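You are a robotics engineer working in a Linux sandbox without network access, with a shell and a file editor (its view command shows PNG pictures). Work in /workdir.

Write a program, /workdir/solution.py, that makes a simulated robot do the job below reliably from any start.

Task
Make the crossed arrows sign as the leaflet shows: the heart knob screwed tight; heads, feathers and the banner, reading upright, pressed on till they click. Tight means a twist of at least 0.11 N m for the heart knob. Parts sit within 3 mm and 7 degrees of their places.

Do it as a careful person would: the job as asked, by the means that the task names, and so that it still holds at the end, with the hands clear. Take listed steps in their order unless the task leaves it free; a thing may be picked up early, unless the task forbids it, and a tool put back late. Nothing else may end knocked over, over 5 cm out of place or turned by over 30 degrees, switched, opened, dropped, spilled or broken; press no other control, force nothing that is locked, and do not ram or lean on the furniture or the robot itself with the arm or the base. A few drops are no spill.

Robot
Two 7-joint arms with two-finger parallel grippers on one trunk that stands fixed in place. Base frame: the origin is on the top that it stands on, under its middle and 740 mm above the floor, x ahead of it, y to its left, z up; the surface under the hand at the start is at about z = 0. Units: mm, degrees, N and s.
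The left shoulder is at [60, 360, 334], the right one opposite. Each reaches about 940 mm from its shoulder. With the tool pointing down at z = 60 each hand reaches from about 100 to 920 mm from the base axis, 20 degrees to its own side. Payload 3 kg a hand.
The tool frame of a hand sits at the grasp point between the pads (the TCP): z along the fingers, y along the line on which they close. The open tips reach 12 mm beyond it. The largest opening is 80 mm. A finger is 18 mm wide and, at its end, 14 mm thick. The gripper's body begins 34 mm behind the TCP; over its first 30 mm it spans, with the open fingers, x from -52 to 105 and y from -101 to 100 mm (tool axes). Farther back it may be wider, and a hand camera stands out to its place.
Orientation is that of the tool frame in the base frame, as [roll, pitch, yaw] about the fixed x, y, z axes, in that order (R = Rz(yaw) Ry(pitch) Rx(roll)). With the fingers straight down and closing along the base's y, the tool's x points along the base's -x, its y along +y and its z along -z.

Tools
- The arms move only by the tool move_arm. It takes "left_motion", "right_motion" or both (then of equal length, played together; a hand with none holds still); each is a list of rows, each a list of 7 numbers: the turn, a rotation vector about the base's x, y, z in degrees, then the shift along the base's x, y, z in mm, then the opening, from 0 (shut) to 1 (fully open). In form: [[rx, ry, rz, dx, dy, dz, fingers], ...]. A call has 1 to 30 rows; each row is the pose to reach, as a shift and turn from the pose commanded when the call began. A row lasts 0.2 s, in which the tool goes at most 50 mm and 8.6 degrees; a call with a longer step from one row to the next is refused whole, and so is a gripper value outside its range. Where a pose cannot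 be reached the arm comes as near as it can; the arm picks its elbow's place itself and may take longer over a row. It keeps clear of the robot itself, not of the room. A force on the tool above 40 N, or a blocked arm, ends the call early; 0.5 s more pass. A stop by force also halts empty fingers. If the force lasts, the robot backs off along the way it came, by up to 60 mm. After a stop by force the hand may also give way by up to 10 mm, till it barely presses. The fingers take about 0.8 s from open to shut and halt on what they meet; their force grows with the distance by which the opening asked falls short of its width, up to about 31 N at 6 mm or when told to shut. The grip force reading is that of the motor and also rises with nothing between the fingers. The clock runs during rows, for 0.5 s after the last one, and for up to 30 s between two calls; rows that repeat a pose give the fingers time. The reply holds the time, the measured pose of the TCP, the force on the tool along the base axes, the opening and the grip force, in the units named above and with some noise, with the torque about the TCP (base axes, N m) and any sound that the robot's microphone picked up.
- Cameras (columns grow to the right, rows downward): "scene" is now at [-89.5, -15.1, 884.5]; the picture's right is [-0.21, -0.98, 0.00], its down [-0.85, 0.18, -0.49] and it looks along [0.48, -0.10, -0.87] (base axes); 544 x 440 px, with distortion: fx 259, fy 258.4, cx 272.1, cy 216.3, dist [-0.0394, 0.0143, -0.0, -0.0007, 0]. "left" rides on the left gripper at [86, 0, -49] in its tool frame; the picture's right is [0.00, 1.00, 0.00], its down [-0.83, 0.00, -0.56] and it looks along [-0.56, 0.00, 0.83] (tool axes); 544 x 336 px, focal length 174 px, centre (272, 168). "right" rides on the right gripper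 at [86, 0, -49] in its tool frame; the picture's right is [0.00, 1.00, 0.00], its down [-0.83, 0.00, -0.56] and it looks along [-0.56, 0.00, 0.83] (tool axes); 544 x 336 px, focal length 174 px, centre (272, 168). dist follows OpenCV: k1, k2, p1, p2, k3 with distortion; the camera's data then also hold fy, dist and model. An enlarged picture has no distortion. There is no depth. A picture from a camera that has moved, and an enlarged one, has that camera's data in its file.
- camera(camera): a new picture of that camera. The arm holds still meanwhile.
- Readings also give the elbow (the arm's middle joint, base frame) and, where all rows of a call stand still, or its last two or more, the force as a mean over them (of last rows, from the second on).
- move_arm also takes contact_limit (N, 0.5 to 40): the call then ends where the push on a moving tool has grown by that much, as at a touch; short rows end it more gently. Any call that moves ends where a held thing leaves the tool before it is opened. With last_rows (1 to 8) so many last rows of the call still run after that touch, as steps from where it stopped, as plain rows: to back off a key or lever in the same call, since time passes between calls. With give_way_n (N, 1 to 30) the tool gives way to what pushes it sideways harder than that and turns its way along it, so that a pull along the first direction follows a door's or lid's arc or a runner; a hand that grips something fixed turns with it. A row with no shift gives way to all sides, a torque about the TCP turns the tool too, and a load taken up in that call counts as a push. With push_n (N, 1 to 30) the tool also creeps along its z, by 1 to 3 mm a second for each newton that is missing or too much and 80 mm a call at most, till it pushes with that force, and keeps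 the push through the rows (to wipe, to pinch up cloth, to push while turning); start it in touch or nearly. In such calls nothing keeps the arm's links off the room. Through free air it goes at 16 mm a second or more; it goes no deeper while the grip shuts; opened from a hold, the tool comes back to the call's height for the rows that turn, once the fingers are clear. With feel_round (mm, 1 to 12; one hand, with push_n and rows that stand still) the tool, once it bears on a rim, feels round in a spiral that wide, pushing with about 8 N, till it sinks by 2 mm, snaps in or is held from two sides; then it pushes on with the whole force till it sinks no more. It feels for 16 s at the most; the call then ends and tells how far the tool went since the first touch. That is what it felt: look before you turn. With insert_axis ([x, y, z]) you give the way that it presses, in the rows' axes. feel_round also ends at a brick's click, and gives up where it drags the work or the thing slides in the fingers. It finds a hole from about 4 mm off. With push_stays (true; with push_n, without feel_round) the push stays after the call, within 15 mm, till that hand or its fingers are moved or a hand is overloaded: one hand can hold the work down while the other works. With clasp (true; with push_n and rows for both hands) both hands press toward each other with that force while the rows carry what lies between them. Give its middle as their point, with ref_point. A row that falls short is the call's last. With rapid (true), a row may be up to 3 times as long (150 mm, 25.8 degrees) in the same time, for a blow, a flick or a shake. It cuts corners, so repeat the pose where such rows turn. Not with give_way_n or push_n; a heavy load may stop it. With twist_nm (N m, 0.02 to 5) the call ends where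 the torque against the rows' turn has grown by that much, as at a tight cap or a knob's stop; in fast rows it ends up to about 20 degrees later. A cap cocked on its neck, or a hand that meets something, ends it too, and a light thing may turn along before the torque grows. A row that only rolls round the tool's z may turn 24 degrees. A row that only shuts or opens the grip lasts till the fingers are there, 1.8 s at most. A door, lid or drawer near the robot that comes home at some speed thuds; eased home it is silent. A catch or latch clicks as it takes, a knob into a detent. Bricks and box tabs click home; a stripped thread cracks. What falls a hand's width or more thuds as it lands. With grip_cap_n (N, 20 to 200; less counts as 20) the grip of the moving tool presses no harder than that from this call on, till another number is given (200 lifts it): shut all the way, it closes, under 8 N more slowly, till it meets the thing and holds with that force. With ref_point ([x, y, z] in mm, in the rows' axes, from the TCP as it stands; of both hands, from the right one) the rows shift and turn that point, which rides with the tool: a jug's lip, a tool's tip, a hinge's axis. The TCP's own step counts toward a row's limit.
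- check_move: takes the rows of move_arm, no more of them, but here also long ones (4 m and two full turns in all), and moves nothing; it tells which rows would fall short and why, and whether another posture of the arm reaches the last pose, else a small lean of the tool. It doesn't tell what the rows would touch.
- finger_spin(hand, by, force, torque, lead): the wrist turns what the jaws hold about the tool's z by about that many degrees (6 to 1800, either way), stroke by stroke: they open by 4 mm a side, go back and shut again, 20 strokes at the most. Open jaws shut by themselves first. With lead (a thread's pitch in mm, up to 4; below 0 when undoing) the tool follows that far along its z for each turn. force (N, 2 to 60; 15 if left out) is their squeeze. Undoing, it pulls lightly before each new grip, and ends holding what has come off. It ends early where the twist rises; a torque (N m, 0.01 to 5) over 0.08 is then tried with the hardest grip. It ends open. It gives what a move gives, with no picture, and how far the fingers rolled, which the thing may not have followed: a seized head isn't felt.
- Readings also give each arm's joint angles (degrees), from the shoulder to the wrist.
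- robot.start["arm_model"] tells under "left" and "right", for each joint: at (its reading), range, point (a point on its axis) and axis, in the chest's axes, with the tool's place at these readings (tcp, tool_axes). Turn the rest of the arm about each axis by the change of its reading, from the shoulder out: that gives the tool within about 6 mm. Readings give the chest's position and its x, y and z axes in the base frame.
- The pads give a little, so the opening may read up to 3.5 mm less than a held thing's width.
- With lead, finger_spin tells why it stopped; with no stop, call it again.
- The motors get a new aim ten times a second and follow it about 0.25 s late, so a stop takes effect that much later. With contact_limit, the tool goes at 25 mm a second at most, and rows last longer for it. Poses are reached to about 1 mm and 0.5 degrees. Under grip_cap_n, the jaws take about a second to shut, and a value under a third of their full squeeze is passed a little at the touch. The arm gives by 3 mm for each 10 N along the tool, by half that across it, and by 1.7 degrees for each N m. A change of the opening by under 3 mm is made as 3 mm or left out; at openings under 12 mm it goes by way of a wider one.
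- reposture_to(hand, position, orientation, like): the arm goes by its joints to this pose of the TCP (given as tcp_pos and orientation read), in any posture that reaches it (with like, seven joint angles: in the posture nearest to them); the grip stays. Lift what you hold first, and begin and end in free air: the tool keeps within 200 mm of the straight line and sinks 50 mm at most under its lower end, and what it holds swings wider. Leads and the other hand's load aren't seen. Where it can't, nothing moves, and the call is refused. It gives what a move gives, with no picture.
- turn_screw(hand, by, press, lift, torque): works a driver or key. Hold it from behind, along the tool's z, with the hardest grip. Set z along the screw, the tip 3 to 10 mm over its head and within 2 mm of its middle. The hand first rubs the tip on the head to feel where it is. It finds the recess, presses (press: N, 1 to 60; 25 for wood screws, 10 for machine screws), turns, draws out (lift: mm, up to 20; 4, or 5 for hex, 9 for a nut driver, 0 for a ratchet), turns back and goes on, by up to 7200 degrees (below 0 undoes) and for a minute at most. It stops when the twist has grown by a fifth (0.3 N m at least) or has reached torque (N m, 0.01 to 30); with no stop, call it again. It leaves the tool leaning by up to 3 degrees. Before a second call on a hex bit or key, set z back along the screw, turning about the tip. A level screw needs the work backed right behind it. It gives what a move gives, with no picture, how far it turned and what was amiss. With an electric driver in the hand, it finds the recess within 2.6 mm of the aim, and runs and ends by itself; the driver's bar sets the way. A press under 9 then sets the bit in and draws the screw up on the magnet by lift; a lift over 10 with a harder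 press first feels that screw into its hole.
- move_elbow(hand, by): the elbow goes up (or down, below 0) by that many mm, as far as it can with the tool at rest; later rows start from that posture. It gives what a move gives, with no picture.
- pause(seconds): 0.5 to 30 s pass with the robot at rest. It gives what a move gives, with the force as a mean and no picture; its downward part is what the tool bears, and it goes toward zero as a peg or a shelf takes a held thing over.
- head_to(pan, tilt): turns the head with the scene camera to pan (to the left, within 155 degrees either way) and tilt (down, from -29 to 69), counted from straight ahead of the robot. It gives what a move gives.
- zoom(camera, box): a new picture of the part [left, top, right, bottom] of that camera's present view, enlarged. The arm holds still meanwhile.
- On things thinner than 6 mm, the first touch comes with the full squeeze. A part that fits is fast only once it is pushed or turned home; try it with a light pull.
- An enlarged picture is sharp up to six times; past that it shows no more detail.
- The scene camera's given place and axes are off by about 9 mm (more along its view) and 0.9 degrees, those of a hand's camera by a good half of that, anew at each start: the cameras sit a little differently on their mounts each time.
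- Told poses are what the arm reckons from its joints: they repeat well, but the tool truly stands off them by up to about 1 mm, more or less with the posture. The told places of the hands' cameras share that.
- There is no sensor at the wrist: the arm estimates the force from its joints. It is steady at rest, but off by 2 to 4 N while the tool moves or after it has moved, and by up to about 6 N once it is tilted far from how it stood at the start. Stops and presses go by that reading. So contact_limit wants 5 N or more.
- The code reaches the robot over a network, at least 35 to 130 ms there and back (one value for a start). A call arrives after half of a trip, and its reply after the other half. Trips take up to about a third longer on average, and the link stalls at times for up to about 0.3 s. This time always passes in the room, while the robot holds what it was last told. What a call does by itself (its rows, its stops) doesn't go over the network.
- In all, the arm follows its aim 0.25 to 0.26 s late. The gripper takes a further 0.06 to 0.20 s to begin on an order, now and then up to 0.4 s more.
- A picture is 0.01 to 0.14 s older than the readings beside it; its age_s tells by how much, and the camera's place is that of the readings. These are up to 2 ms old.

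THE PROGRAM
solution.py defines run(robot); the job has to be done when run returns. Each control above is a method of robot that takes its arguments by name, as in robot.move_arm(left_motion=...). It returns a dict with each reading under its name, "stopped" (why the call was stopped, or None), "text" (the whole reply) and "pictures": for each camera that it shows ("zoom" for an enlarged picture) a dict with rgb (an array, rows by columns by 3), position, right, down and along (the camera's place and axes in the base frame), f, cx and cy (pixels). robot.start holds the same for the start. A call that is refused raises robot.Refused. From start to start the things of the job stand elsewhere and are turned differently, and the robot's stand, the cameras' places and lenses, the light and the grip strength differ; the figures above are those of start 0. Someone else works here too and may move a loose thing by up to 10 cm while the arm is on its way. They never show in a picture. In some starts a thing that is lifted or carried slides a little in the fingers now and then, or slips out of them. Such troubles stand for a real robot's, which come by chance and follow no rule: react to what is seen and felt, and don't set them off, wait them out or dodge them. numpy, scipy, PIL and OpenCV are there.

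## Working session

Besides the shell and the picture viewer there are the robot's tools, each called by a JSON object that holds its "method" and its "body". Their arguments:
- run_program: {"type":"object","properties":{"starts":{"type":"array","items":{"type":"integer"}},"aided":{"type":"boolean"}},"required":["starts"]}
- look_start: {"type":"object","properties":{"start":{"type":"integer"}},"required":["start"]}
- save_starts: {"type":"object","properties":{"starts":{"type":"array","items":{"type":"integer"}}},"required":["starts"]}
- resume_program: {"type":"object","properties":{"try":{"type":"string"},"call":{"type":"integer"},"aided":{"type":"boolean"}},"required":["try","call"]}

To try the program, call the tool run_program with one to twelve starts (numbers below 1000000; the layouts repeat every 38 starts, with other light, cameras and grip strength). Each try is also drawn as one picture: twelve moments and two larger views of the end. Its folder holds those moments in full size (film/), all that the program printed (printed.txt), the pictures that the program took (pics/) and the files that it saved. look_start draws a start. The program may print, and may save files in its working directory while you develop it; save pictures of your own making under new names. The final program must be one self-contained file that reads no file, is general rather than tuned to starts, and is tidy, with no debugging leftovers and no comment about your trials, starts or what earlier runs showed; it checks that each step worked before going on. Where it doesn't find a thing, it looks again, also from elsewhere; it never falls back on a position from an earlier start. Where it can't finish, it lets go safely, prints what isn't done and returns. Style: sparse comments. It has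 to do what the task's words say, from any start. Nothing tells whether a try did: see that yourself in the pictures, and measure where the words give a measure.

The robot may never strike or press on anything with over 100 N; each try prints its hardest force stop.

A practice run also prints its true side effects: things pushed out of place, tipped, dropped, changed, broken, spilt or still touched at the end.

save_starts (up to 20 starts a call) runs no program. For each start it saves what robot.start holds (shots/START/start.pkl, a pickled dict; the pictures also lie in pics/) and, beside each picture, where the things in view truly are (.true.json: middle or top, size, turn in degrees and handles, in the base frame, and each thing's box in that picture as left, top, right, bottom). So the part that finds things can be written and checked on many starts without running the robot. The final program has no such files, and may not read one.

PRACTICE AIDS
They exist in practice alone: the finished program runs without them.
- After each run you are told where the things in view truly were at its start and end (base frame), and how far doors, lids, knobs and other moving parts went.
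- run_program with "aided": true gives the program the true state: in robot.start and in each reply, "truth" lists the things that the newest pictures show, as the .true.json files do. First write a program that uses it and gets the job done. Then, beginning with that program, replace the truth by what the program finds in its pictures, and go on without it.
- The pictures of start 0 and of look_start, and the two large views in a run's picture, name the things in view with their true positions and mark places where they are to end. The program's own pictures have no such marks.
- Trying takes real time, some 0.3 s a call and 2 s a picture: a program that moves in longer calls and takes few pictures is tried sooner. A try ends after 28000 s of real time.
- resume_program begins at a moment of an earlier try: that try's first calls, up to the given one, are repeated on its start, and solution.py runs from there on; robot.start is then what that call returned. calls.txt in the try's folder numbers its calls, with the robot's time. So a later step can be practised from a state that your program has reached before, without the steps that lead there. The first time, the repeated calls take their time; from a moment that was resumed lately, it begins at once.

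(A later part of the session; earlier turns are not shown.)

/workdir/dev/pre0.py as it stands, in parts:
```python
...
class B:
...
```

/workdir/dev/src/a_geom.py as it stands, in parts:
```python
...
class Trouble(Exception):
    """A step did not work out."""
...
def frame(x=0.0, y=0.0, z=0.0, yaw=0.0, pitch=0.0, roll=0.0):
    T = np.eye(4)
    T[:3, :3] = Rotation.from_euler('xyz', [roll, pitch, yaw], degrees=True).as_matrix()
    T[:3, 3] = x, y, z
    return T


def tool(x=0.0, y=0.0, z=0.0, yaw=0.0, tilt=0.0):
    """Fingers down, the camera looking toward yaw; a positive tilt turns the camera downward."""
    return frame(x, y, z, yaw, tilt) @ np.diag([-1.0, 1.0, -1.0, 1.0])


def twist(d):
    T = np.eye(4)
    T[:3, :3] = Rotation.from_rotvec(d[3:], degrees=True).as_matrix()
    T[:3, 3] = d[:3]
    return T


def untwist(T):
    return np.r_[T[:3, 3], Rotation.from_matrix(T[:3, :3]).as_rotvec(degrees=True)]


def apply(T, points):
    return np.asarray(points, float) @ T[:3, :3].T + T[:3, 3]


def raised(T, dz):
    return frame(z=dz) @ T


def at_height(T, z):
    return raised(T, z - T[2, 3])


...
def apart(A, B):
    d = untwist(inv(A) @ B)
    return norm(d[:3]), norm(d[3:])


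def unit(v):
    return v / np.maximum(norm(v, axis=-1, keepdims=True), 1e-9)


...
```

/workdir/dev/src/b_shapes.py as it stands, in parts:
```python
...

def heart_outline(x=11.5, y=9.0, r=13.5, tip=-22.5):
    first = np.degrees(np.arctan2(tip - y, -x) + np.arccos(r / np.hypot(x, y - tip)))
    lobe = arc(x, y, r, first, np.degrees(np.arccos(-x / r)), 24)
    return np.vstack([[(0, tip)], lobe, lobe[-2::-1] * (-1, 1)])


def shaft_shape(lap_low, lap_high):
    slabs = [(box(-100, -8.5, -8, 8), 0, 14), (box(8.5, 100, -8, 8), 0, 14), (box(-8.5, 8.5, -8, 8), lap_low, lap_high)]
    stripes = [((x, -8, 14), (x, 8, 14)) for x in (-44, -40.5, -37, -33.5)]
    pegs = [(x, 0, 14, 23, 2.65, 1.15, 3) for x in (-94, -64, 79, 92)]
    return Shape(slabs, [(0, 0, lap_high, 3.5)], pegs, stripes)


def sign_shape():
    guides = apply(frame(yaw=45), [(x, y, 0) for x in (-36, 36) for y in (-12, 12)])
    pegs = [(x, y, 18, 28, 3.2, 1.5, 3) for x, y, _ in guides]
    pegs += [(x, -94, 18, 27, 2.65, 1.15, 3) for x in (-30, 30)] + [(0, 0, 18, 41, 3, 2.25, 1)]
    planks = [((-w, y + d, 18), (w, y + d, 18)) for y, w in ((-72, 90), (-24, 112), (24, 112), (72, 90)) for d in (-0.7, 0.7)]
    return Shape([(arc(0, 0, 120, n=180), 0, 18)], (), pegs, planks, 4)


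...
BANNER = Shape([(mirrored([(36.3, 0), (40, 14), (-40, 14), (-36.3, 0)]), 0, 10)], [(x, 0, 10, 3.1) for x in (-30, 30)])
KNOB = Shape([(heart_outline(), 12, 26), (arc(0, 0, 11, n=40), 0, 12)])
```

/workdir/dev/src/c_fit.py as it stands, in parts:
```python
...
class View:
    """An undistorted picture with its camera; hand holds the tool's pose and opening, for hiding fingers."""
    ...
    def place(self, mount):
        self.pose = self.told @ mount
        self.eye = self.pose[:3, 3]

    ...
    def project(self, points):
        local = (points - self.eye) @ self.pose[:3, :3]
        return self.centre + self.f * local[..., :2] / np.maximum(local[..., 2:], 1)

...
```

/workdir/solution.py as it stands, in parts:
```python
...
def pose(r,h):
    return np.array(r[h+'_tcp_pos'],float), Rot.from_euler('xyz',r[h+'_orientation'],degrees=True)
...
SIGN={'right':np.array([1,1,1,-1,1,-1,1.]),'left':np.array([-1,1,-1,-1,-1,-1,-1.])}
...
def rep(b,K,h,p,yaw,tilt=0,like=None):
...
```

View /workdir/dev/v2.png

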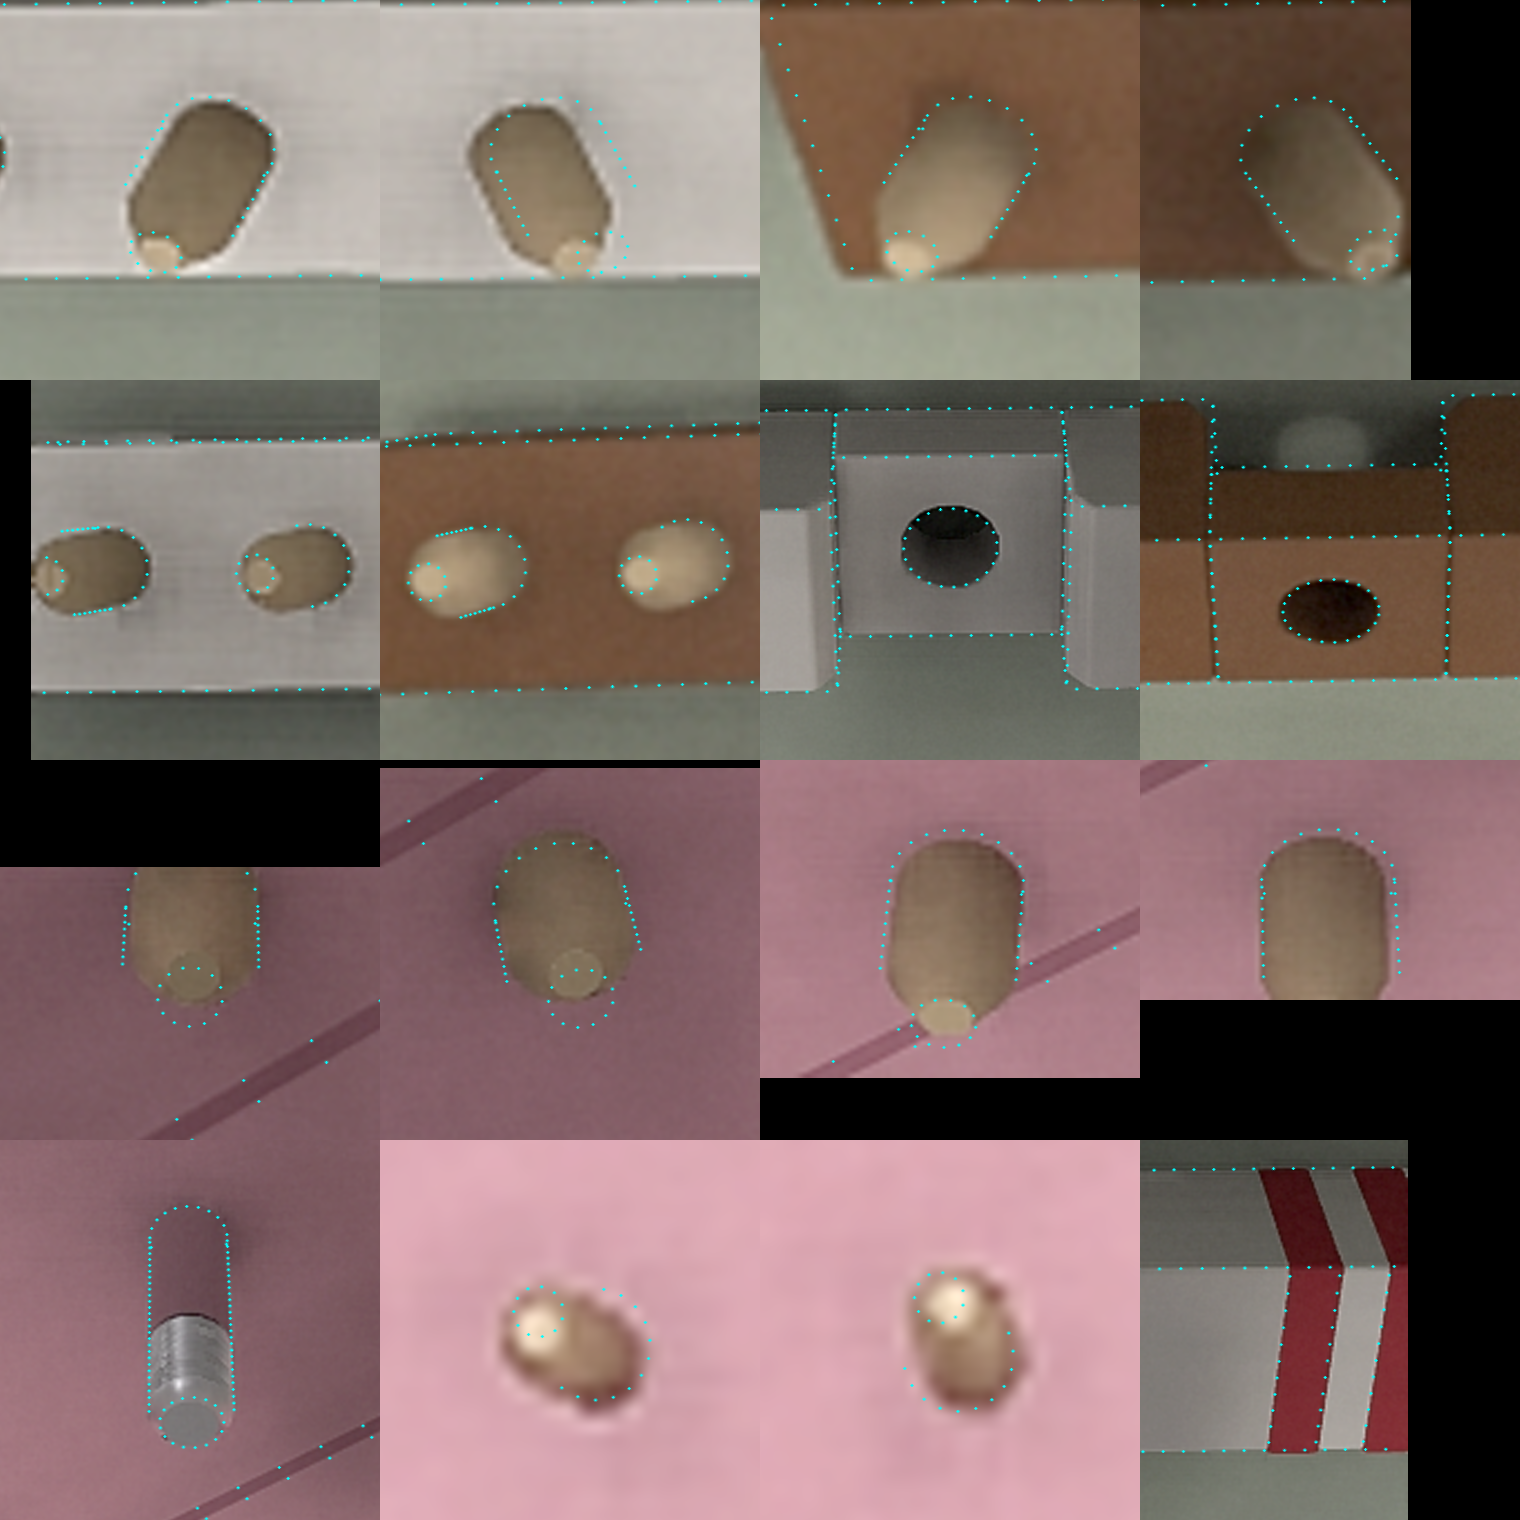

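```bash
cd /workdir/dev/src; python3 - <<'E'
s=open('b_shapes.py').read()
s=s.replace("def heart_outline(x=11.5, y=9.0, r=13.5, tip=-22.5)","def heart_outline(x=11.57, y=7.43, r=13.43, tip=-24.08)").replace("arc(0, 0, 11, n=40)","arc(0, 0, 12, n=40)")
s=s.replace("2.65, 1.15, 3)","2.5, 1.0, 2.5)").replace("18, 28, 3.2, 1.5, 3)","18, 27, 3, 1.2, 2.5)")
open('b_shapes.py','w').write(s)
E
cat > e_arm.py <<'E'
# ---------------------------------------------------------------- arms

LINKS = [(0, 333, 0), (0, 0, -90), (0, 316, 90), (82.5, 0, 90), (-82.5, 384, -90), (0, 0, 90), (88, 0, 90)]
SENSE = {'right': np.array([1, 1, 1, -1, 1, -1, 1]), 'left': np.array([-1, 1, -1, -1, -1, -1, -1])}
ZERO = {'right': np.array([0, 0, 0, 0, 0, 180, 45]), 'left': np.array([0, 0, 0, 0, 0, 180, -45])}
# Spheres that cover an arm: link (7 is the tool, 8 its fingers), centre, radius.
BALLS = np.array([
    (0, 0, -30, 0, 56), (0, 0, -75, 0, 54), (0, 0, 0, -110, 58), (0, 0, 0, -170, 57),
    (1, 0, 0, 30, 56), (1, 0, 0, 75, 54), (1, 0, -110, 0, 56), (1, 0, -170, 0, 56),
    (2, 0, 0, -60, 52), (2, 0, 0, -100, 58), (2, 80, 60, 0, 52), (2, 80, 20, 0, 52),
    (3, 0, 0, 20, 52), (3, 0, 0, 60, 52), (3, -80, 95, 0, 55), (3, -80, 60, 0, 52),
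    (4, 0, 0, -220, 54), (4, 0, 45, -180, 42), (4, 0, 80, -130, 32), (4, 0, 90, -80, 34), (4, 0, 80, 0, 50), (4, 0, 45, 0, 50),
    (5, 0, 0, 0, 48), (5, 88, 35, 0, 47), (5, 88, -15, 0, 47), (6, 0, 0, 75, 45), (6, 42, 42, 82, 26),
    *[(7, 0, y, z, 22) for y in (-82, -42, 0, 42, 82) for z in (-56, -95)],
    (7, 93, 0, -69, 27), (7, 55, 0, -85, 18), (7, -40, 0, -68, 23),
    *[(8, 0, y, z, 11) for y in (-44, 44) for z in (1, -22)]], float)
BALL_LINK = BALLS[:, 0].astype(int)
MAST = np.array([(0, 0, 15, 52), (35, 0, 40, 36), (35, 0, 90, 36), *[(5 - 0.13 * z, 0, z, 38) for z in range(100, 950, 50)]])


def gaps(a, b):
    """The least gap between two sets of spheres, for each posture."""
    return (norm(a[..., :, None, :3] - b[..., None, :, :3], axis=-1) - a[..., :, None, 3] - b[..., None, :, 3]).min((-1, -2))


class Room:
    """The wall ahead and the leaflets that lean toward it. Until they are seen, both count as near."""
    YS = np.arange(-1000, 1001, 10)

    def __init__(self):
        self.wall, self.foot = 680.0, np.full(len(self.YS), 450.0)

    def clearance(self, balls):
        x, y, z, r = np.moveaxis(balls, -1, 0)
        gap = self.wall - x
        for side in (0, -20, 20, -50, 50):
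            foot = self.foot[np.clip(np.round((y + side - self.YS[0]) / 10).astype(int), 0, len(self.YS) - 1)]
            ramp = np.maximum(0.81 * (foot - x) + 0.58 * z, z - 275)
            gap = np.minimum(gap, np.where(side, np.hypot(np.maximum(ramp, 0), side), ramp))
        return (gap - r).min(-1)


class Chain:
    """Kinematics and clearances of one arm."""

    def __init__(self, side, start, room):
        model, chest = start['arm_model'][side], np.array(start['chest position'], float)
        self.side, self.room = side, room
        self.shoulder = np.array(model['point'][0]) + chest
        self.low, self.high = np.array(model['range'], float).T
        self.flange = np.eye(4)
        tcp = np.eye(4)
        tcp[:3, :3], tcp[:3, 3] = np.transpose(model['tool_axes']), np.array(model['tcp']) + chest
        self.flange = inv(self.frames(model['at'])[0, 6]) @ tcp
        foot = [(0, 0, 0, 72), (0, 0, 50, 63), (0, 0, 100, 59), (-80, 0, 45, 70), (-50, 55, 0, 42), (-50, -55, 0, 42)]
        self.foot = np.array(foot) + (*self.shoulder[:2], 0, 0)
        self.fixed = np.vstack([self.foot, MAST])

    def frames(self, joints):
        q = np.radians(np.atleast_2d(joints) * SENSE[self.side] + ZERO[self.side])
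        T, out = frame(*self.shoulder[:2], self.shoulder[2] - LINKS[0][1]), []
        for angle, (a, d, alpha) in zip(q.T, LINKS):
            turn = np.tile(frame(z=d), (len(q), 1, 1))
            turn[:, 0, 0] = turn[:, 1, 1] = np.cos(angle)
            turn[:, 1, 0], turn[:, 0, 1] = np.sin(angle), -np.sin(angle)
            T = T @ frame(a, roll=alpha) @ turn
            out.append(T)
        return np.stack(out + [T @ self.flange], 1)

    def solve(self, T, step=6):
        """All postures for a tool pose, sampled over the last joint."""
        x7, y7, z7, p7 = (T @ inv(self.flange))[:3].T
        q7 = np.radians(np.arange(-162, 163, step))
        x6 = np.outer(np.cos(q7), x7) - np.outer(np.sin(q7), y7)
        z6 = np.outer(np.sin(q7), x7) + np.outer(np.cos(q7), y7)
        reach = p7 - 88 * x6 - self.shoulder
        L, v = norm(reach, axis=1), unit(reach)
        a, b, da, db = np.hypot(316, 82.5), np.hypot(384, 82.5), np.arctan2(82.5, 316), np.arctan2(82.5, 384)
        found = []
        with np.errstate(invalid='ignore', divide='ignore'):
            q4 = np.arccos((a * a + b * b - L * L) / (2 * a * b)) - np.pi - da - db
            g = np.arccos((b * b + L * L - a * a) / (2 * b * L)) + db
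            vx, vz = (v * x6).sum(1), v @ z7
            for wrist in (1, -1):
                t = np.arctan2(vx, vz) + wrist * np.arccos(np.cos(g) / np.hypot(vx, vz))
                z5 = np.cos(t)[:, None] * z7 + np.sin(t)[:, None] * x6
                x4 = unit(z5 * np.cos(g)[:, None] - v)
                q5 = np.arctan2((z6 * x4).sum(1), (z6 * np.cross(x4, z5)).sum(1))
                x3 = x4 * np.cos(q4)[:, None] - z5 * np.sin(q4)[:, None]
                z3 = x4 * np.sin(q4)[:, None] + z5 * np.cos(q4)[:, None]
                for shoulder in (1, -1):
                    q1 = np.arctan2(shoulder * z3[:, 1], shoulder * z3[:, 0])
                    q2 = shoulder * np.arccos(z3[:, 2].clip(-1, 1))
                    z2 = np.c_[-np.sin(q1), np.cos(q1), 0 * q1]
                    q3 = np.arctan2((x3 * z2).sum(1), (x3 * np.cross(z2, z3)).sum(1))
                    found.append(np.c_[q1, q2, q3, q4, q5, (np.pi - t + 0.5) % (2 * np.pi) - 0.5, q7])
        q = (np.degrees(np.vstack(found)) - ZERO[self.side]) * SENSE[self.side]
        return q[((q > self.low + 1) & (q < self.high - 1)).all(1)]

    def balls(self, joints):
        F = self.frames(joints)[:, np.minimum(BALL_LINK, 7)]
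        centres = np.einsum('nkij,kj->nki', F[..., :3, :3], BALLS[:, 1:4]) + F[..., :3, 3]
        return np.concatenate([centres, np.broadcast_to(BALLS[:, 4:], centres.shape[:2] + (1,))], -1)

    def clearances(self, joints, other, floor=0.0):
        """Per posture: the gap to the robot itself, and to the room."""
        balls = self.balls(joints)
        outer, hand = balls[:, BALL_LINK >= 2], balls[:, BALL_LINK >= 7]
        own = np.min([gaps(outer, np.vstack([self.fixed, other])), gaps(balls[:, 19:], balls[:, :8]), gaps(hand, balls[:, 14:22])], 0)
        above = (balls[..., 2] - balls[..., 3])[:, (BALL_LINK >= 2) & (BALL_LINK < (9 if floor else 8))].min(1) - floor
        return own, np.minimum(self.room.clearance(outer), above)

    def strain(self, joints, other):
        """How awkward each posture is; infinite where it collides."""
        own, room = self.clearances(joints, other)
        slack = np.minimum(joints - self.low, self.high - joints)
        cost = (np.maximum(0, 1 - slack / 20) ** 2).sum(1) * 3 + ((joints[:, [2, 4]] / 90) ** 2).sum(1) * 0.5
        cost += np.maximum(0, 1 - own / 45) ** 2 * 4 + np.maximum(0, 1 - room / 30) ** 2 * 4
        cost += np.maximum(0, 1 - joints[:, 3] / 50) ** 2 * 10
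        return np.where((own > 8) & (room > 8), cost, np.inf)


E
cat > ../t5.py <<'E'
from vis import *
import time
names=['round sign','white arrow shaft','brown arrow shaft','heart knob','white arrow head','brown arrow head','white arrow feather','brown arrow feather','word banner']
def layout(s):
    T={}
    for c in ['scene','left','right']:
        for t in json.load(open(f'/workdir/shots/{s}/pics/000_{c}.true.json'))['things']: T[t['name']]=t
    return T
def trueroom(T):
    r=Room(); r.wall=740. if max(t['centre'][0] for t in T.values())>700 or 'light switch rocker' not in T else 690.; r.foot[:]=2000
    for n,t in T.items():
        if 'leaflet' in n and 'size' in t:
            m=np.abs(r.YS-t['centre'][1])<t['size'][0]/2+5; r.foot[m]=t['centre'][0]-t['size'][1]/2
    return r
if __name__=='__main__':
  for s in range(38):
    st=pickle.load(open(f'/workdir/shots/{s}/start.pkl','rb')); T=layout(s); room=trueroom(T)
    C={h:Chain(h,st,room) for h in('left','right')}; far=np.array([[0,0,5000,1.]])
    def best(h,P):
        q=C[h].solve(P)
        return C[h].strain(q,far).min() if len(q) else np.inf
    S=frame(*T['round sign']['centre'][:2],0,T['round sign']['yaw']); W=S@frame(z=18,yaw=45); B=S@frame(z=18,yaw=135)
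    goal=dict(zip(names[1:],[W,B,S@frame(z=32),W@frame(96.5,0,14),B@frame(96.5,0,14),W@frame(-87,0,14),B@frame(-87,0,14),S@frame(0,-94,18)]))
    out=[]
    for n,G in goal.items():
        if n not in T: out.append('   ?    '); continue
        P=frame(*T[n]['centre'][:2],0,T[n]['yaw'])
        def grips(tilt):
            if 'shaft' in n: return [tool(x,0,14,a,tilt) for x in(-20,20) for a in(0,180)]
            if 'knob' in n: return [tool(0,0,26,a,tilt) for a in(45,135,225,315)]
            return [tool(-19 if 'head' in n else 8 if 'feather' in n else 0,0,14,a,tilt) for a in(0,180)]
        opts=[(max(best(h,P@g),best(h,raised(P@g,50)))+max(best(h,G@g),best(h,raised(G@g,40))),h) for h in C for g in grips(0)]
        c,h=min(opts); place=min(best(hh,G@g) for hh in C for g in grips(0))
        txt='%s%4.1f'%(h[0],c)
        if c>7:
            c2=min((best(hh,raised(P@g,3))+abs(t)/20,hh,t) for hh in C for t in(-45,-30,-15,0,15,30,45) for g in grips(t))
            txt+='[pl%.1f %s%d:%.1f]'%(place,c2[1][0],c2[2],c2[0])
        out.append(txt)
    print(s,' '.join(out))
E
cd /workdir; time python3 dev/t5.py
```

```text
0 r 0.0 l 0.0 r 0.0 l 0.0 r 0.0 l 0.0 r 2.7 l 0.0
1 r 0.0 l 0.0 l 0.0 l 0.0 r 0.0 r 0.0 l 0.1 r 1.2
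2 l 0.0 r 1.8 r 9.7[pl0.0 r-15:2.3] r 2.5 l 0.0 l 0.0 r 2.0 r 3.7
3 r 1.4 r 2.1 r 0.8 l inf[pl0.0 l30:2.8] r 4.3 r 4.1 r 0.9 r 1.9
4 l 0.0 l 0.0 l 0.0 r 1.7 l inf[pl0.0 r-15:2.0] r 0.0 r 3.2 r 0.7
5 r 0.0 l 0.0 l 0.0 l 0.0 r 0.0 r 0.1 l 0.0 r 0.0
6 r 0.0 l 0.0 r 1.7 l 0.0 r 0.0 r 0.0 l 0.0 l 0.0
7 r 3.2 r 1.9 r 2.6 r 1.5 r 2.8 l 1.4 r 2.1 r 2.1
8 l 0.0 r 1.1 r 1.8 r 2.1 l 1.2 l 0.0 r 2.0 r 2.7
9 r 0.0 l 0.1 r 0.0 l 0.0 r 0.0 r 0.1 l 0.1 l inf[plinf l0:0.0]
10 r 0.0 l 0.0 l 0.0 r 0.8 r 0.0 l 0.0 l 0.0 r 0.4
11 r 2.9 r 2.3    ?     r 0.6 r 2.2 l 0.0 r 2.1 r 2.0
12 r 0.0 l 0.0 r 0.3 l 0.1 r 0.0 r 0.8 l 0.0 l 0.1
13 r 0.0 l 0.0 l 0.0 r 0.0 r 0.0 r 0.6 l 0.0 r 0.0
14 l 0.0 l 1.2 l 0.0 r 0.0 r 0.0 r 0.0 l 0.0 l 0.2
15 l 0.0 r 1.4 r 2.3    ?     l 0.0 l 0.0 r 2.4 r 2.1
16 r 3.1 r 1.4 r 2.2 r 1.1 l 0.0 r 2.2 r 1.1 r 0.8
17 r 0.0 l 0.0 l 0.0 r 0.0 r 0.0 l 0.2 l 0.0 l 0.1
18 l inf[pl0.0 l-45:inf] l 0.0 l 0.6 l 0.5 l 0.2 r 0.6 l 0.0 l 0.2
19 l 0.0 r 1.9 r 4.4 r 2.9 l 0.3 l 0.0 r 2.4 r 2.5
20 l inf[pl0.4 l0:0.0] r 1.9 r 1.4 r 0.7 r 4.7 l 0.0 r 2.3 r 1.6
21 r 0.0 r 0.0 r 1.7 l 0.0 r 0.1 l 0.3 l 0.0 l 0.0
22 r 0.0 l 0.0 l 0.0 l 0.1 r 0.0 r 0.0 l 0.0 l inf[plinf r0:0.6]
23 l 0.3 r 1.4 r 1.2 r 0.1 l 0.0 l 0.0 r 2.2    ?    
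24 r 1.9 r 1.8 r 1.4 r 2.9 r 0.6 r 3.8 r 2.1 r 1.6
25 r 0.0 l 0.0 l 0.0 l 0.0 r 0.0 r 0.0 l 0.0 r 0.0
26 l 0.0 l 0.0    ?     r 0.1 l 0.0 l 0.1 l 0.1 l 0.0
27 r 0.2 l 0.0 r 0.3 l 0.9 l inf[pl0.0 l45:6.1] l 0.0 r 3.6 r 2.1
28 r 3.4 r 1.7    ?     r 1.1 l 0.0 r 2.0 r 2.3 r 1.8
29 r 0.0 l 0.0 r 1.7 r 0.3 r 0.0 r 0.0 r 0.0 l 0.0
30 l 0.0 r 1.6    ?     r 2.9 l 0.0 l 0.0 r 1.6 r 2.0
31 r 0.0 r 0.0 l 0.0 l 0.0 r 0.0 r 0.0 l 0.1 r 0.5
32 l 1.4 l 0.0 l 0.0 l inf[pl0.0 r45:4.3] l 0.0 l 0.6 r 3.4 l 0.0
33 l 1.9 r 2.6    ?     r 2.7 l 0.0 l 0.0    ?     r 1.8
34 l 0.0 l inf[pl0.0 r-15:2.7] r 2.3 l inf[pl0.0 r0:0.0] r 1.9 l 0.0    ?     r 1.5
35 l 0.0 r 3.3 r 2.7 l inf[pl0.0 l-15:0.8] l 0.0 l 0.0 r 2.2    ?    
36 l 1.3 r 1.7 r 1.7 l 0.8 r 0.0 r 0.0 r 1.1 l 1.8
37 r 0.0 l 0.0 r 0.0 l 0.0 r 0.0 l 0.0 l inf[pl0.0 r-15:0.8] l 0.0
real	0m23.180s
user	0m23.182s
sys	0m0.112s
```

```bash
cd /workdir/dev/src; cat > f_drive.py <<'E'
def between(A, B, share):
    T = A @ twist(untwist(inv(A) @ B) * share)
    T[:3, 3] = A[:3, 3] + share * (B[:3, 3] - A[:3, 3])
    return T


class Arm:
    """Moves one arm and takes its pictures. Every move is counted from the measured pose."""
    FLOOR = 62

    def __init__(self, robot, side, room):
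        self.robot, self.side, self.other = robot, side, None
        self.chain = Chain(side, robot.start, room)
        self.base = self.chain.shoulder[:2]
        self.mount, self.calibrated, self.opening = np.eye(4), False, 80.0
        self.dice = np.random.default_rng(0)
        self.read(robot.start)

    def read(self, reply):
        self.pose = frame(*reply[self.side + '_tcp_pos'], *reply[self.side + '_orientation'][::-1])
        self.joints = np.array(reply[self.side + '_joint angles'], float)
        self.force = np.array(reply[self.side + '_wrist_force'], float)
        self.moment = np.array(reply[self.side + '_moment'], float)
        self.width = reply[self.side + '_width']

    def call(self, name, **arguments):
        reply = getattr(self.robot, name)(**arguments)
        self.read(reply)
        self.other.read(reply)
        return reply

    def rest(self, seconds=0.5):
        return self.call('pause', seconds=seconds)

    def obstacle(self):
        return self.other.chain.balls(self.other.joints)[0].tolist() + self.other.chain.foot.tolist()

    def postures(self, T):
        joints = self.chain.solve(T)
        if not len(joints):
            return joints, np.zeros(0)
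        cost = self.chain.strain(joints, self.obstacle())
        return joints[cost < np.inf], cost[cost < np.inf]

    def ease(self, *poses):
        """The strain of the best posture at the worst of these poses."""
        return max(self.postures(T)[1].min(initial=np.inf) for T in poses)

    def rows(self, start, poses):
        turns = Rotation.from_matrix([T[:3, :3] @ start[:3, :3].T for T in poses]).as_rotvec(degrees=True)
        shifts = [T[:3, 3] - start[:3, 3] for T in poses]
        return {self.side + '_motion': np.c_[turns, shifts, np.full(len(poses), self.opening / 80)].tolist()}

    def steps(self, way, speed, spin):
        """Cuts a way into calls, each a list of poses that starts and ends gently."""
        sizes = [max(mm / speed, degrees / spin, 1e-6) for mm, degrees in map(apart, way, way[1:])]
        marks = np.r_[0, np.cumsum(sizes)]
        cuts = np.linspace(0, marks[-1], int(marks[-1] // 20) + 2)
        for a, b in zip(cuts, cuts[1:]):
            pace = np.r_[0.5, np.ones(int(b - a)), 0.5] if b - a > 1 else np.ones(1)
            index = np.interp(a + (b - a) * np.cumsum(pace) / pace.sum(), marks, np.arange(len(way))).clip(0, len(way) - 1 - 1e-9)
            yield [between(way[int(i)], way[int(i) + 1], i % 1) for i in index]

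    def glide(self, *way, speed=30.0, spin=7.0, **options):
        """Follows straight lines through the poses; returns the last reply, early if it was stopped."""
        start = self.pose
        for poses in self.steps([start, *way], speed, spin):
            reply = self.call('move_arm', **self.rows(start, poses), **options)
            if reply['stopped']:
                break
            start = poses[-1]
        return reply

    def go(self, *way, speed=30.0, within=1.5):
        """A move through free air that has to arrive."""
        stopped = self.glide(*way, speed=speed)['stopped']
        for _ in range(4):
            mm, degrees = apart(self.pose, way[-1])
            if stopped or mm > 15 or max(mm, 1.5 * degrees) < within:
                break
            stopped = self.glide(way[-1], speed=speed)['stopped']
        mm, degrees = apart(self.pose, way[-1])
        if stopped or max(mm, degrees) > max(within, 1.5):
            raise Trouble(f'the {self.side} hand did not arrive ({stopped or "out of reach"})')

    def can_follow(self, *way):
        way = [self.pose, *way]
        try:
            return 'would fall short' not in self.robot.check_move(**self.long_rows(way))['text']
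        except self.robot.Refused:
            return False

    def long_rows(self, way):
        rows = self.rows(way[0], way[1:])
        turns = np.array(rows[self.side + '_motion'])
        for before, row in zip(turns, turns[1:]):
            other_way = row[:3] - 360 * unit(row[:3])
            if norm(other_way - before[:3]) < norm(row[:3] - before[:3]):
                row[:3] = other_way
        return {self.side + '_motion': turns.tolist()}

    def grip(self, opening):
        self.opening = float(np.clip(opening, 0, 80))
        self.call('move_arm', **self.rows(self.pose, [self.pose] * 2))

    def route(self, goal, margin):
        """Postures to pass through so that straight joint moves stay clear; None if none are found."""
        start, other = self.joints, self.obstacle()
        own, room = self.chain.clearances(np.array([start, goal]), other, self.FLOOR)

        def clear(a, b):
            t = np.linspace(0, 1, int(np.abs(b - a).max() / 4) + 3)[:, None]
            near_own, near_room = self.chain.clearances(a + t * (b - a), other, self.FLOOR)
            return near_own.min() > min(margin, own.min() - 2) and near_room.min() > min(15, room.min() - 2)

        if clear(start, goal):
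            return [goal]
        for scatter, count in itertools.product((15, 30, 50), (1, 2)):
            middles = start + np.outer((np.arange(count) + 1) / (count + 1), goal - start)
            vias = (middles + self.dice.normal(0, scatter, (60, 1, 7))).clip(self.chain.low + 5, self.chain.high - 5)
            for via in sorted(vias, key=lambda via: norm(via - middles)):
                if all(map(clear, [start, *via], [*via, goal])):
                    return [*via, goal]
        return None

    def swing(self, goal):
        """A straight joint move, in pieces along which the tool strays little."""
        path = self.chain.frames(self.joints + np.linspace(0, 1, 11)[:, None] * (goal - self.joints))[:, 7]
        ends = path[[0, -1], :3, 3]
        stray = norm(path[:, :3, 3] - np.linspace(*ends, 11), axis=1).max()
        if stray > 150 or path[:, 2, 3].min() < ends[:, 2].min() - 35:
            self.swing((self.joints + goal) / 2)
            return self.swing(goal)
        angles = Rotation.from_matrix(path[-1, :3, :3]).as_euler('xyz', degrees=True)
        reply = self.call('reposture_to', hand=self.side, position=ends[1].tolist(), orientation=angles.tolist(), like=goal.tolist())
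        if reply['stopped']:
            raise Trouble(f'the {self.side} arm was stopped ({reply["stopped"]})')

    def travel(self, goal, like=None):
        """Takes the hand to a pose in free air by its joints, in an easy posture."""
        if self.pose[2, 3] < 95:
            self.glide(at_height(self.pose, 100))
        joints, cost = self.postures(goal)
        if len(joints):
            cost = cost + norm(joints - self.joints, axis=1) / 200 if like is None else norm(joints - like, axis=1) / 20 + cost / 4
        for margin in (20, 35, 50, 20, 35):
            if not np.isfinite(cost).any():
                break
            choice = joints[cost.argmin()]
            cost[norm(joints - choice, axis=1) < (1 if margin == 20 else 30)] = np.inf
            try:
                for posture in self.route(choice, margin) or ():
                    self.swing(posture)
            except self.robot.Refused:
                continue
            if max(apart(self.pose, goal)) < 5:
                return
        raise Trouble(f'the {self.side} arm found no way')

    def picture(self, points=None):
        """The hand camera's whole picture, or the enlarged part of it that holds these points."""
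        hand = (self.pose, self.width)
        if points is None:
            self.lens = View(self.robot.camera(camera=self.side)['pictures'][self.side], self.mount, hand)
            self.lens_offset = inv(self.pose) @ self.lens.told
            return self.lens
        self.lens.told = self.pose @ self.lens_offset
        self.lens.place(self.mount)
        return View(enlarged(self.robot, self.side, self.lens, points), self.mount, hand)


def enlarged(robot, camera, whole, points):
    pixels = whole.project(np.asarray(points, float)).clip(0, whole.size)
    low, high = pixels.min(0), pixels.max(0)
    half = whole.size / 2 * np.clip(((high - low + 8) / whole.size).max(), 1 / 6, 1)
    middle = ((low + high) / 2).clip(half, whole.size - half)
    corners = np.r_[np.floor(middle - half), np.ceil(middle + half)].clip(0, np.tile(whole.size, 2))
    return robot.zoom(camera=camera, box=[int(c) for c in corners])['pictures']['zoom']


E
cat > ../dbg.py <<'E'


# ---- debugging hooks (development only)
import pickle as _pk, time as _tm, traceback as _tb
LOG = []
class Spy:
    def __init__(s, robot):
        s._r = robot; s.start = robot.start; s.Refused = robot.Refused; s.truth = {t['name']: t for t in robot.start.get('truth', [])}; s.n = 0
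        LOG.append(('start', {}, robot.start))
    def __getattr__(s, name):
        def f(**kw):
            s.n += 1
            try: r = getattr(s._r, name)(**kw)
            except s.Refused as e:
                LOG.append((name, kw, str(e))); print('   REFUSED', s.n, name, np.round(kw.get('position', 0)), np.round(kw.get('like', 0)), str(e)[:150]); raise
            LOG.append((name, kw, r))
            for t in r.get('truth', []): s.truth[t['name']] = t
            if r.get('stopped') and not any(k in kw for k in ('twist_nm', 'contact_limit')): print('   STOP', s.n, name, r['stopped'][:150])
            return r
        return f
def dump():
    out = []
    for n, kw, r in LOG:
        if isinstance(r, dict) and r.get('pictures'):
            r = dict(r, pictures={k: dict(p, rgb=cv2.imencode('.png', np.asarray(p['rgb']))[1]) for k, p in r['pictures'].items()})
        out.append((n, kw, r))
    _pk.dump(out, open('log.pkl', 'wb'))
np.set_printoptions(precision=1, suppress=True, linewidth=200)
E
cat > ../mk.sh <<'E'
#!/bin/bash
# mk.sh tail.py : solution.py = src + debug hooks + tail
cd /workdir; cat dev/src/[a-z]_*.py dev/dbg.py "$1" > solution.py; python3 -m py_compile solution.py
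E
chmod +x ../mk.sh
cat >> ../vis.py <<'E'
def load(run):
    L=pickle.load(open(f'/workdir/runs/{run}/log.pkl','rb'))
    for n,kw,r in L:
        if isinstance(r,dict):
            for p in (r.get('pictures') or {}).values(): p['rgb']=cv2.imdecode(p['rgb'],1)
    return L
E
cat > ../x1.py <<'E'
def park(a):
    s=np.sign(a.base[1]); a.travel(tool(215,s*705,340,s*66))
def run(robot):
    robot=Spy(robot); room=Room()
    L,R=Arm(robot,'left',room),Arm(robot,'right',room); L.other,R.other=R,L
    try:
        for a in (R,L): park(a); print(a.side,a.joints,a.rest()['time_s'])
        whole=View(robot.camera(camera='scene')['pictures']['scene'])
        t=robot.truth['round sign']; S=frame(*t['centre'][:2],0,t['yaw'])
        pan=np.degrees(np.arctan2(S[1,3],S[0,3]+200))
        robot.head_to(pan=float(pan)*.6,tilt=62.)
        whole=View(robot.camera(camera='scene')['pictures']['scene'])
        for x0,x1 in ((-10,370),(330,760)):
            for y in (-380,0,380):
                enlarged(robot,'scene',whole,np.c_[box(x0,x1,S[1,3]+y-200,S[1,3]+y+200),np.zeros(4)])
        R.picture()
        for yaw in (24,114): R.travel(tool(215,-705,340,yaw)); R.picture()
        T=robot.truth; room.wall=690; room.foot[:]=2000
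        for n,t in T.items():
            if 'leaflet' in n and 'size' in t: room.foot[np.abs(room.YS-t['centre'][1])<t['size'][0]/2+5]=t['centre'][0]-t['size'][1]/2
        # calibration views
        for yaw,tilt,back,z in ((0,25,10,170),(90,25,10,170),(-90,0,60,120),(180,0,60,120)):
            G=frame(*S[:2,3],0,yaw)@tool(-back+40*tilt/25,0,z,0,tilt)
            try: R.travel(G)
            except Trouble as e: print(e,yaw,R.ease(G)); continue
            R.rest(); R.picture(); print('cal',yaw,R.joints,robot.n)
            R.picture(apply(S,SIGN.corners))
            for p in ((0,-94,22),(0,0,22)): R.picture(apply(S,np.array(p)+np.array([(x,y,0) for x in(-38,38) for y in(-8,8)])))
        for n in ('white arrow shaft','brown arrow shaft'):
            t=robot.truth[n]; P=frame(*t['centre'][:2],0,t['yaw'])
            for yaw in (90,-90):
                G=P@frame(yaw=yaw)@tool(-20,0,85,0,10)
                try: R.travel(G)
                except Trouble as e: print(e,n,yaw,R.ease(G)); continue
                R.rest(); R.picture(); print(n,yaw,R.joints,robot.n)
                for x in (-70,0,70): R.picture(apply(P,[(x+dx,y,14) for dx in(-38,38) for y in(-10,10)]))
        # inward carry test
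        for az,yaw in ((0,0),(0,90),(30,-60),(-40,180)):
            at=lambda r,z=100: tool(60+r*np.cos(np.radians(az)),-360+r*np.sin(np.radians(az)),z,yaw)
            R.travel(at(380)); print('az',az,yaw,R.joints)
            for r in (300,260,230,200,180,160):
                ok=R.can_follow(at(r)); rep=R.glide(at(r)); own=R.chain.clearances(R.joints,R.obstacle())[0]
                q,c=R.postures(at(r))
                print('  r',r,ok,np.array(apart(R.pose,at(r))),R.joints,own,rep['stopped'],'| mine',q[c.argmin()] if len(q) else None,c.min(initial=99).round(1))
            R.glide(at(330))
        rng=np.random.default_rng(1)
        for k in range(24):
            r=rng.uniform(150,300); az=rng.uniform(-60,60); G=tool(60+r*np.cos(np.radians(az)),-360+r*np.sin(np.radians(az)),100,rng.uniform(-180,180))
            q,c=R.postures(G)
            if not len(q): print('none',round(r)); continue
            try: R.travel(G); print('T',round(r),c.min().round(1),R.joints,R.chain.clearances(R.joints,R.obstacle())[0],np.abs(q[c.argmin()]-R.joints).max().round())
            except Trouble as e: print('FAIL',round(r),c.min(),e)
    except Exception: _tb.print_exc()
    dump()
E
cd /workdir; dev/mk.sh dev/x1.py
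```

```text
(no output)
```

{"method": "run_program", "body": {"starts": [16], "aided": true}}

```text
start 16: the program ran to its end; ended at 192 s after 175 calls; force stops 0; side effects: none; picture: runs/014_start16/film.png
truly, at the start (base frame, mm): round sign middle [349.0, -422.0, 21.0], turned 11.0 degrees; white arrow shaft middle [252.0, -239.0, 12.0], turned -5.0 degrees; brown arrow shaft middle [515.0, -739.0, 12.0], turned -115.0 degrees; white arrow head middle [403.0, -649.0, 5.0], turned -148.0 degrees; white arrow feather middle [390.0, -58.0, 5.0], turned -1.0 degrees; brown arrow head middle [313.0, -142.0, 5.0], turned 115.0 degrees; brown arrow feather middle [195.0, -671.0, 5.0], turned -74.0 degrees; heart knob middle [304.0, -735.0, 13.0], turned 113.0 degrees; word banner middle [113.0, -774.0, 5.0], turned -133.0 degrees; red short wedge block middle [422.0, 33.0, 9.0], turned -3.0 degrees; pink long wedge block middle [428.0, 106.0, 9.0], turned 4.0 degrees; leaflet middle [627.0, -369.0, 133.0], turned -88.0 degrees; white square block middle [428.0, 177.0, 9.0], turned -176.0 degrees; pink slim slant block middle [283.0, 31.0, 9.0], turned 4.0 degrees; red square block middle [283.0, 104.0, 9.0], turned -178.0 degrees
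truly, at the end (base frame, mm): round sign middle [349.0, -422.0, 21.0], turned 11.0 degrees; white arrow shaft middle [252.0, -239.0, 12.0], turned -5.0 degrees; brown arrow shaft middle [515.0, -739.0, 12.0], turned -115.0 degrees; white arrow head middle [403.0, -649.0, 5.0], turned -148.0 degrees; white arrow feather middle [390.0, -58.0, 5.0], turned -1.0 degrees; brown arrow head middle [313.0, -142.0, 5.0], turned 115.0 degrees; brown arrow feather middle [195.0, -671.0, 5.0], turned -74.0 degrees; heart knob middle [304.0, -735.0, 13.0], turned 113.0 degrees; word banner middle [113.0, -774.0, 5.0], turned -133.0 degrees; red short wedge block middle [276.0, 604.0, 9.0], turned -178.0 degrees; teal wide slant block middle [428.0, 679.0, 9.0], turned 2.0 degrees; leaflet middle [643.0, -379.0, 133.0], turned -87.0 degrees; pink slim slant block middle [428.0, 606.0, 9.0], turned 177.0 degrees; pink long wedge block middle [428.0, 531.0, 9.0], turned 177.0 degrees
truly, parts that move: light switch rocker turns from -7 (shut) to 7 (open) degrees: 7 at the start, 7 to 7 on the way, 7 at the end
d
   REFUSED 150 reposture_to [ 252. -366.  100.] [  83.   11.  -97.  165. -147.  -19.  -39.] it found no way there; nothing moved
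   REFUSED 151 reposture_to [ 252. -366.  100.] [ 93. -17. -79. 168. 131. -23.  69.] it found no way there; nothing moved
   REFUSED 153 reposture_to [ 252. -366.  100.] [-87.  11.  98. 165. 145. -19.  51.] it found no way there; nothing moved
FAIL 192 4.58641459718351 the right arm found no way
T 294 2.4 [-37.1 -28.7  83.4 169.3  65.9  31.4 -31.6] [49.1] 3.0
   REFUSED 156 reposture_to [ 205. -485.  100.] [-126.   11.   98.  165.  146.  -19.   15.] it found no way there; nothing moved
   REFUSED 157 reposture_to [ 205. -485.  100.] [-126.   13.   99.  166.  141.  -20.   21.] it found no way there; nothing moved
   REFUSED 158 reposture_to [ 205. -485.  100.] [ 54. -11. -82. 165. 146. -19.  15.] it found no way there; nothing moved
   REFUSED 160 reposture_to [ 205. -485.  100.] [-136.  -11.   82.  165. -146.  -19.  -75.] it found no way there; nothing moved
   REFUSED 161 reposture_to [ 205. -485.  100.] [-135.  -13.   81.  166. -141.  -20.  -81.] it found no way there; nothing moved
FAIL 192 4.657597590211788 the right arm found no way
T 227 2.4 [  20.9   13.8  -78.7  159.2 -142.4  -22.5   42.6] [60.6] 2.0
T 267 2.6 [  64.4   15.   -60.2  151.5 -146.6  -24.2    3.7] [65.] 1.0
none 156
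none 159
T 239 2.4 [  33.1   13.9  -72.5  156.8 -143.8  -22.8  -15.3] [58.1] 1.0
T 226 2.5 [  69.4   13.2  -79.   159.2 -143.9  -21.9   45.4] [58.6] 1.0
none 172
T 268 2.6 [  16.4   17.   -63.3  151.4 -143.   -25.6   -8.9] [62.9] 288.0
none 179
T 279 2.7 [  90.1   15.8  -53.2  148.4 -149.2  -25.  -160.2] [77.4] 5.0
   REFUSED 168 reposture_to [ 158. -524.  100.] [  26.   11.  -99.  166. -144.  -20.   21.] it found no way there; nothing moved
   REFUSED 169 reposture_to [ 158. -524.  100.] [  26.   10.  -97.  165. -149.  -19.   27.] it found no way there; nothing moved
   REFUSED 170 reposture_to [ 158. -524.  100.] [  26.   18. -102.  169. -130.  -23.    3.] it found no way there; nothing moved
   REFUSED 171 reposture_to [ 158. -524.  100.] [-154.  -11.   81.  166. -144.  -20.   21.] it found no way there; nothing moved
   REFUSED 172 reposture_to [ 158. -524.  100.] [-154.  -13.   80.  167. -140.  -20.   15.] it found no way there; nothing moved
FAIL 191 4.922314655678503 the right arm found no way
T 258 2.5 [  94.4   15.2  -64.   153.  -145.2  -24.1 -102.5] [56.6] 291.0
none 182
T 295 2.2 [ 71.1  52.5 -89.3 167.3  81.   53.4 -86.3] [47.] 2.0
```

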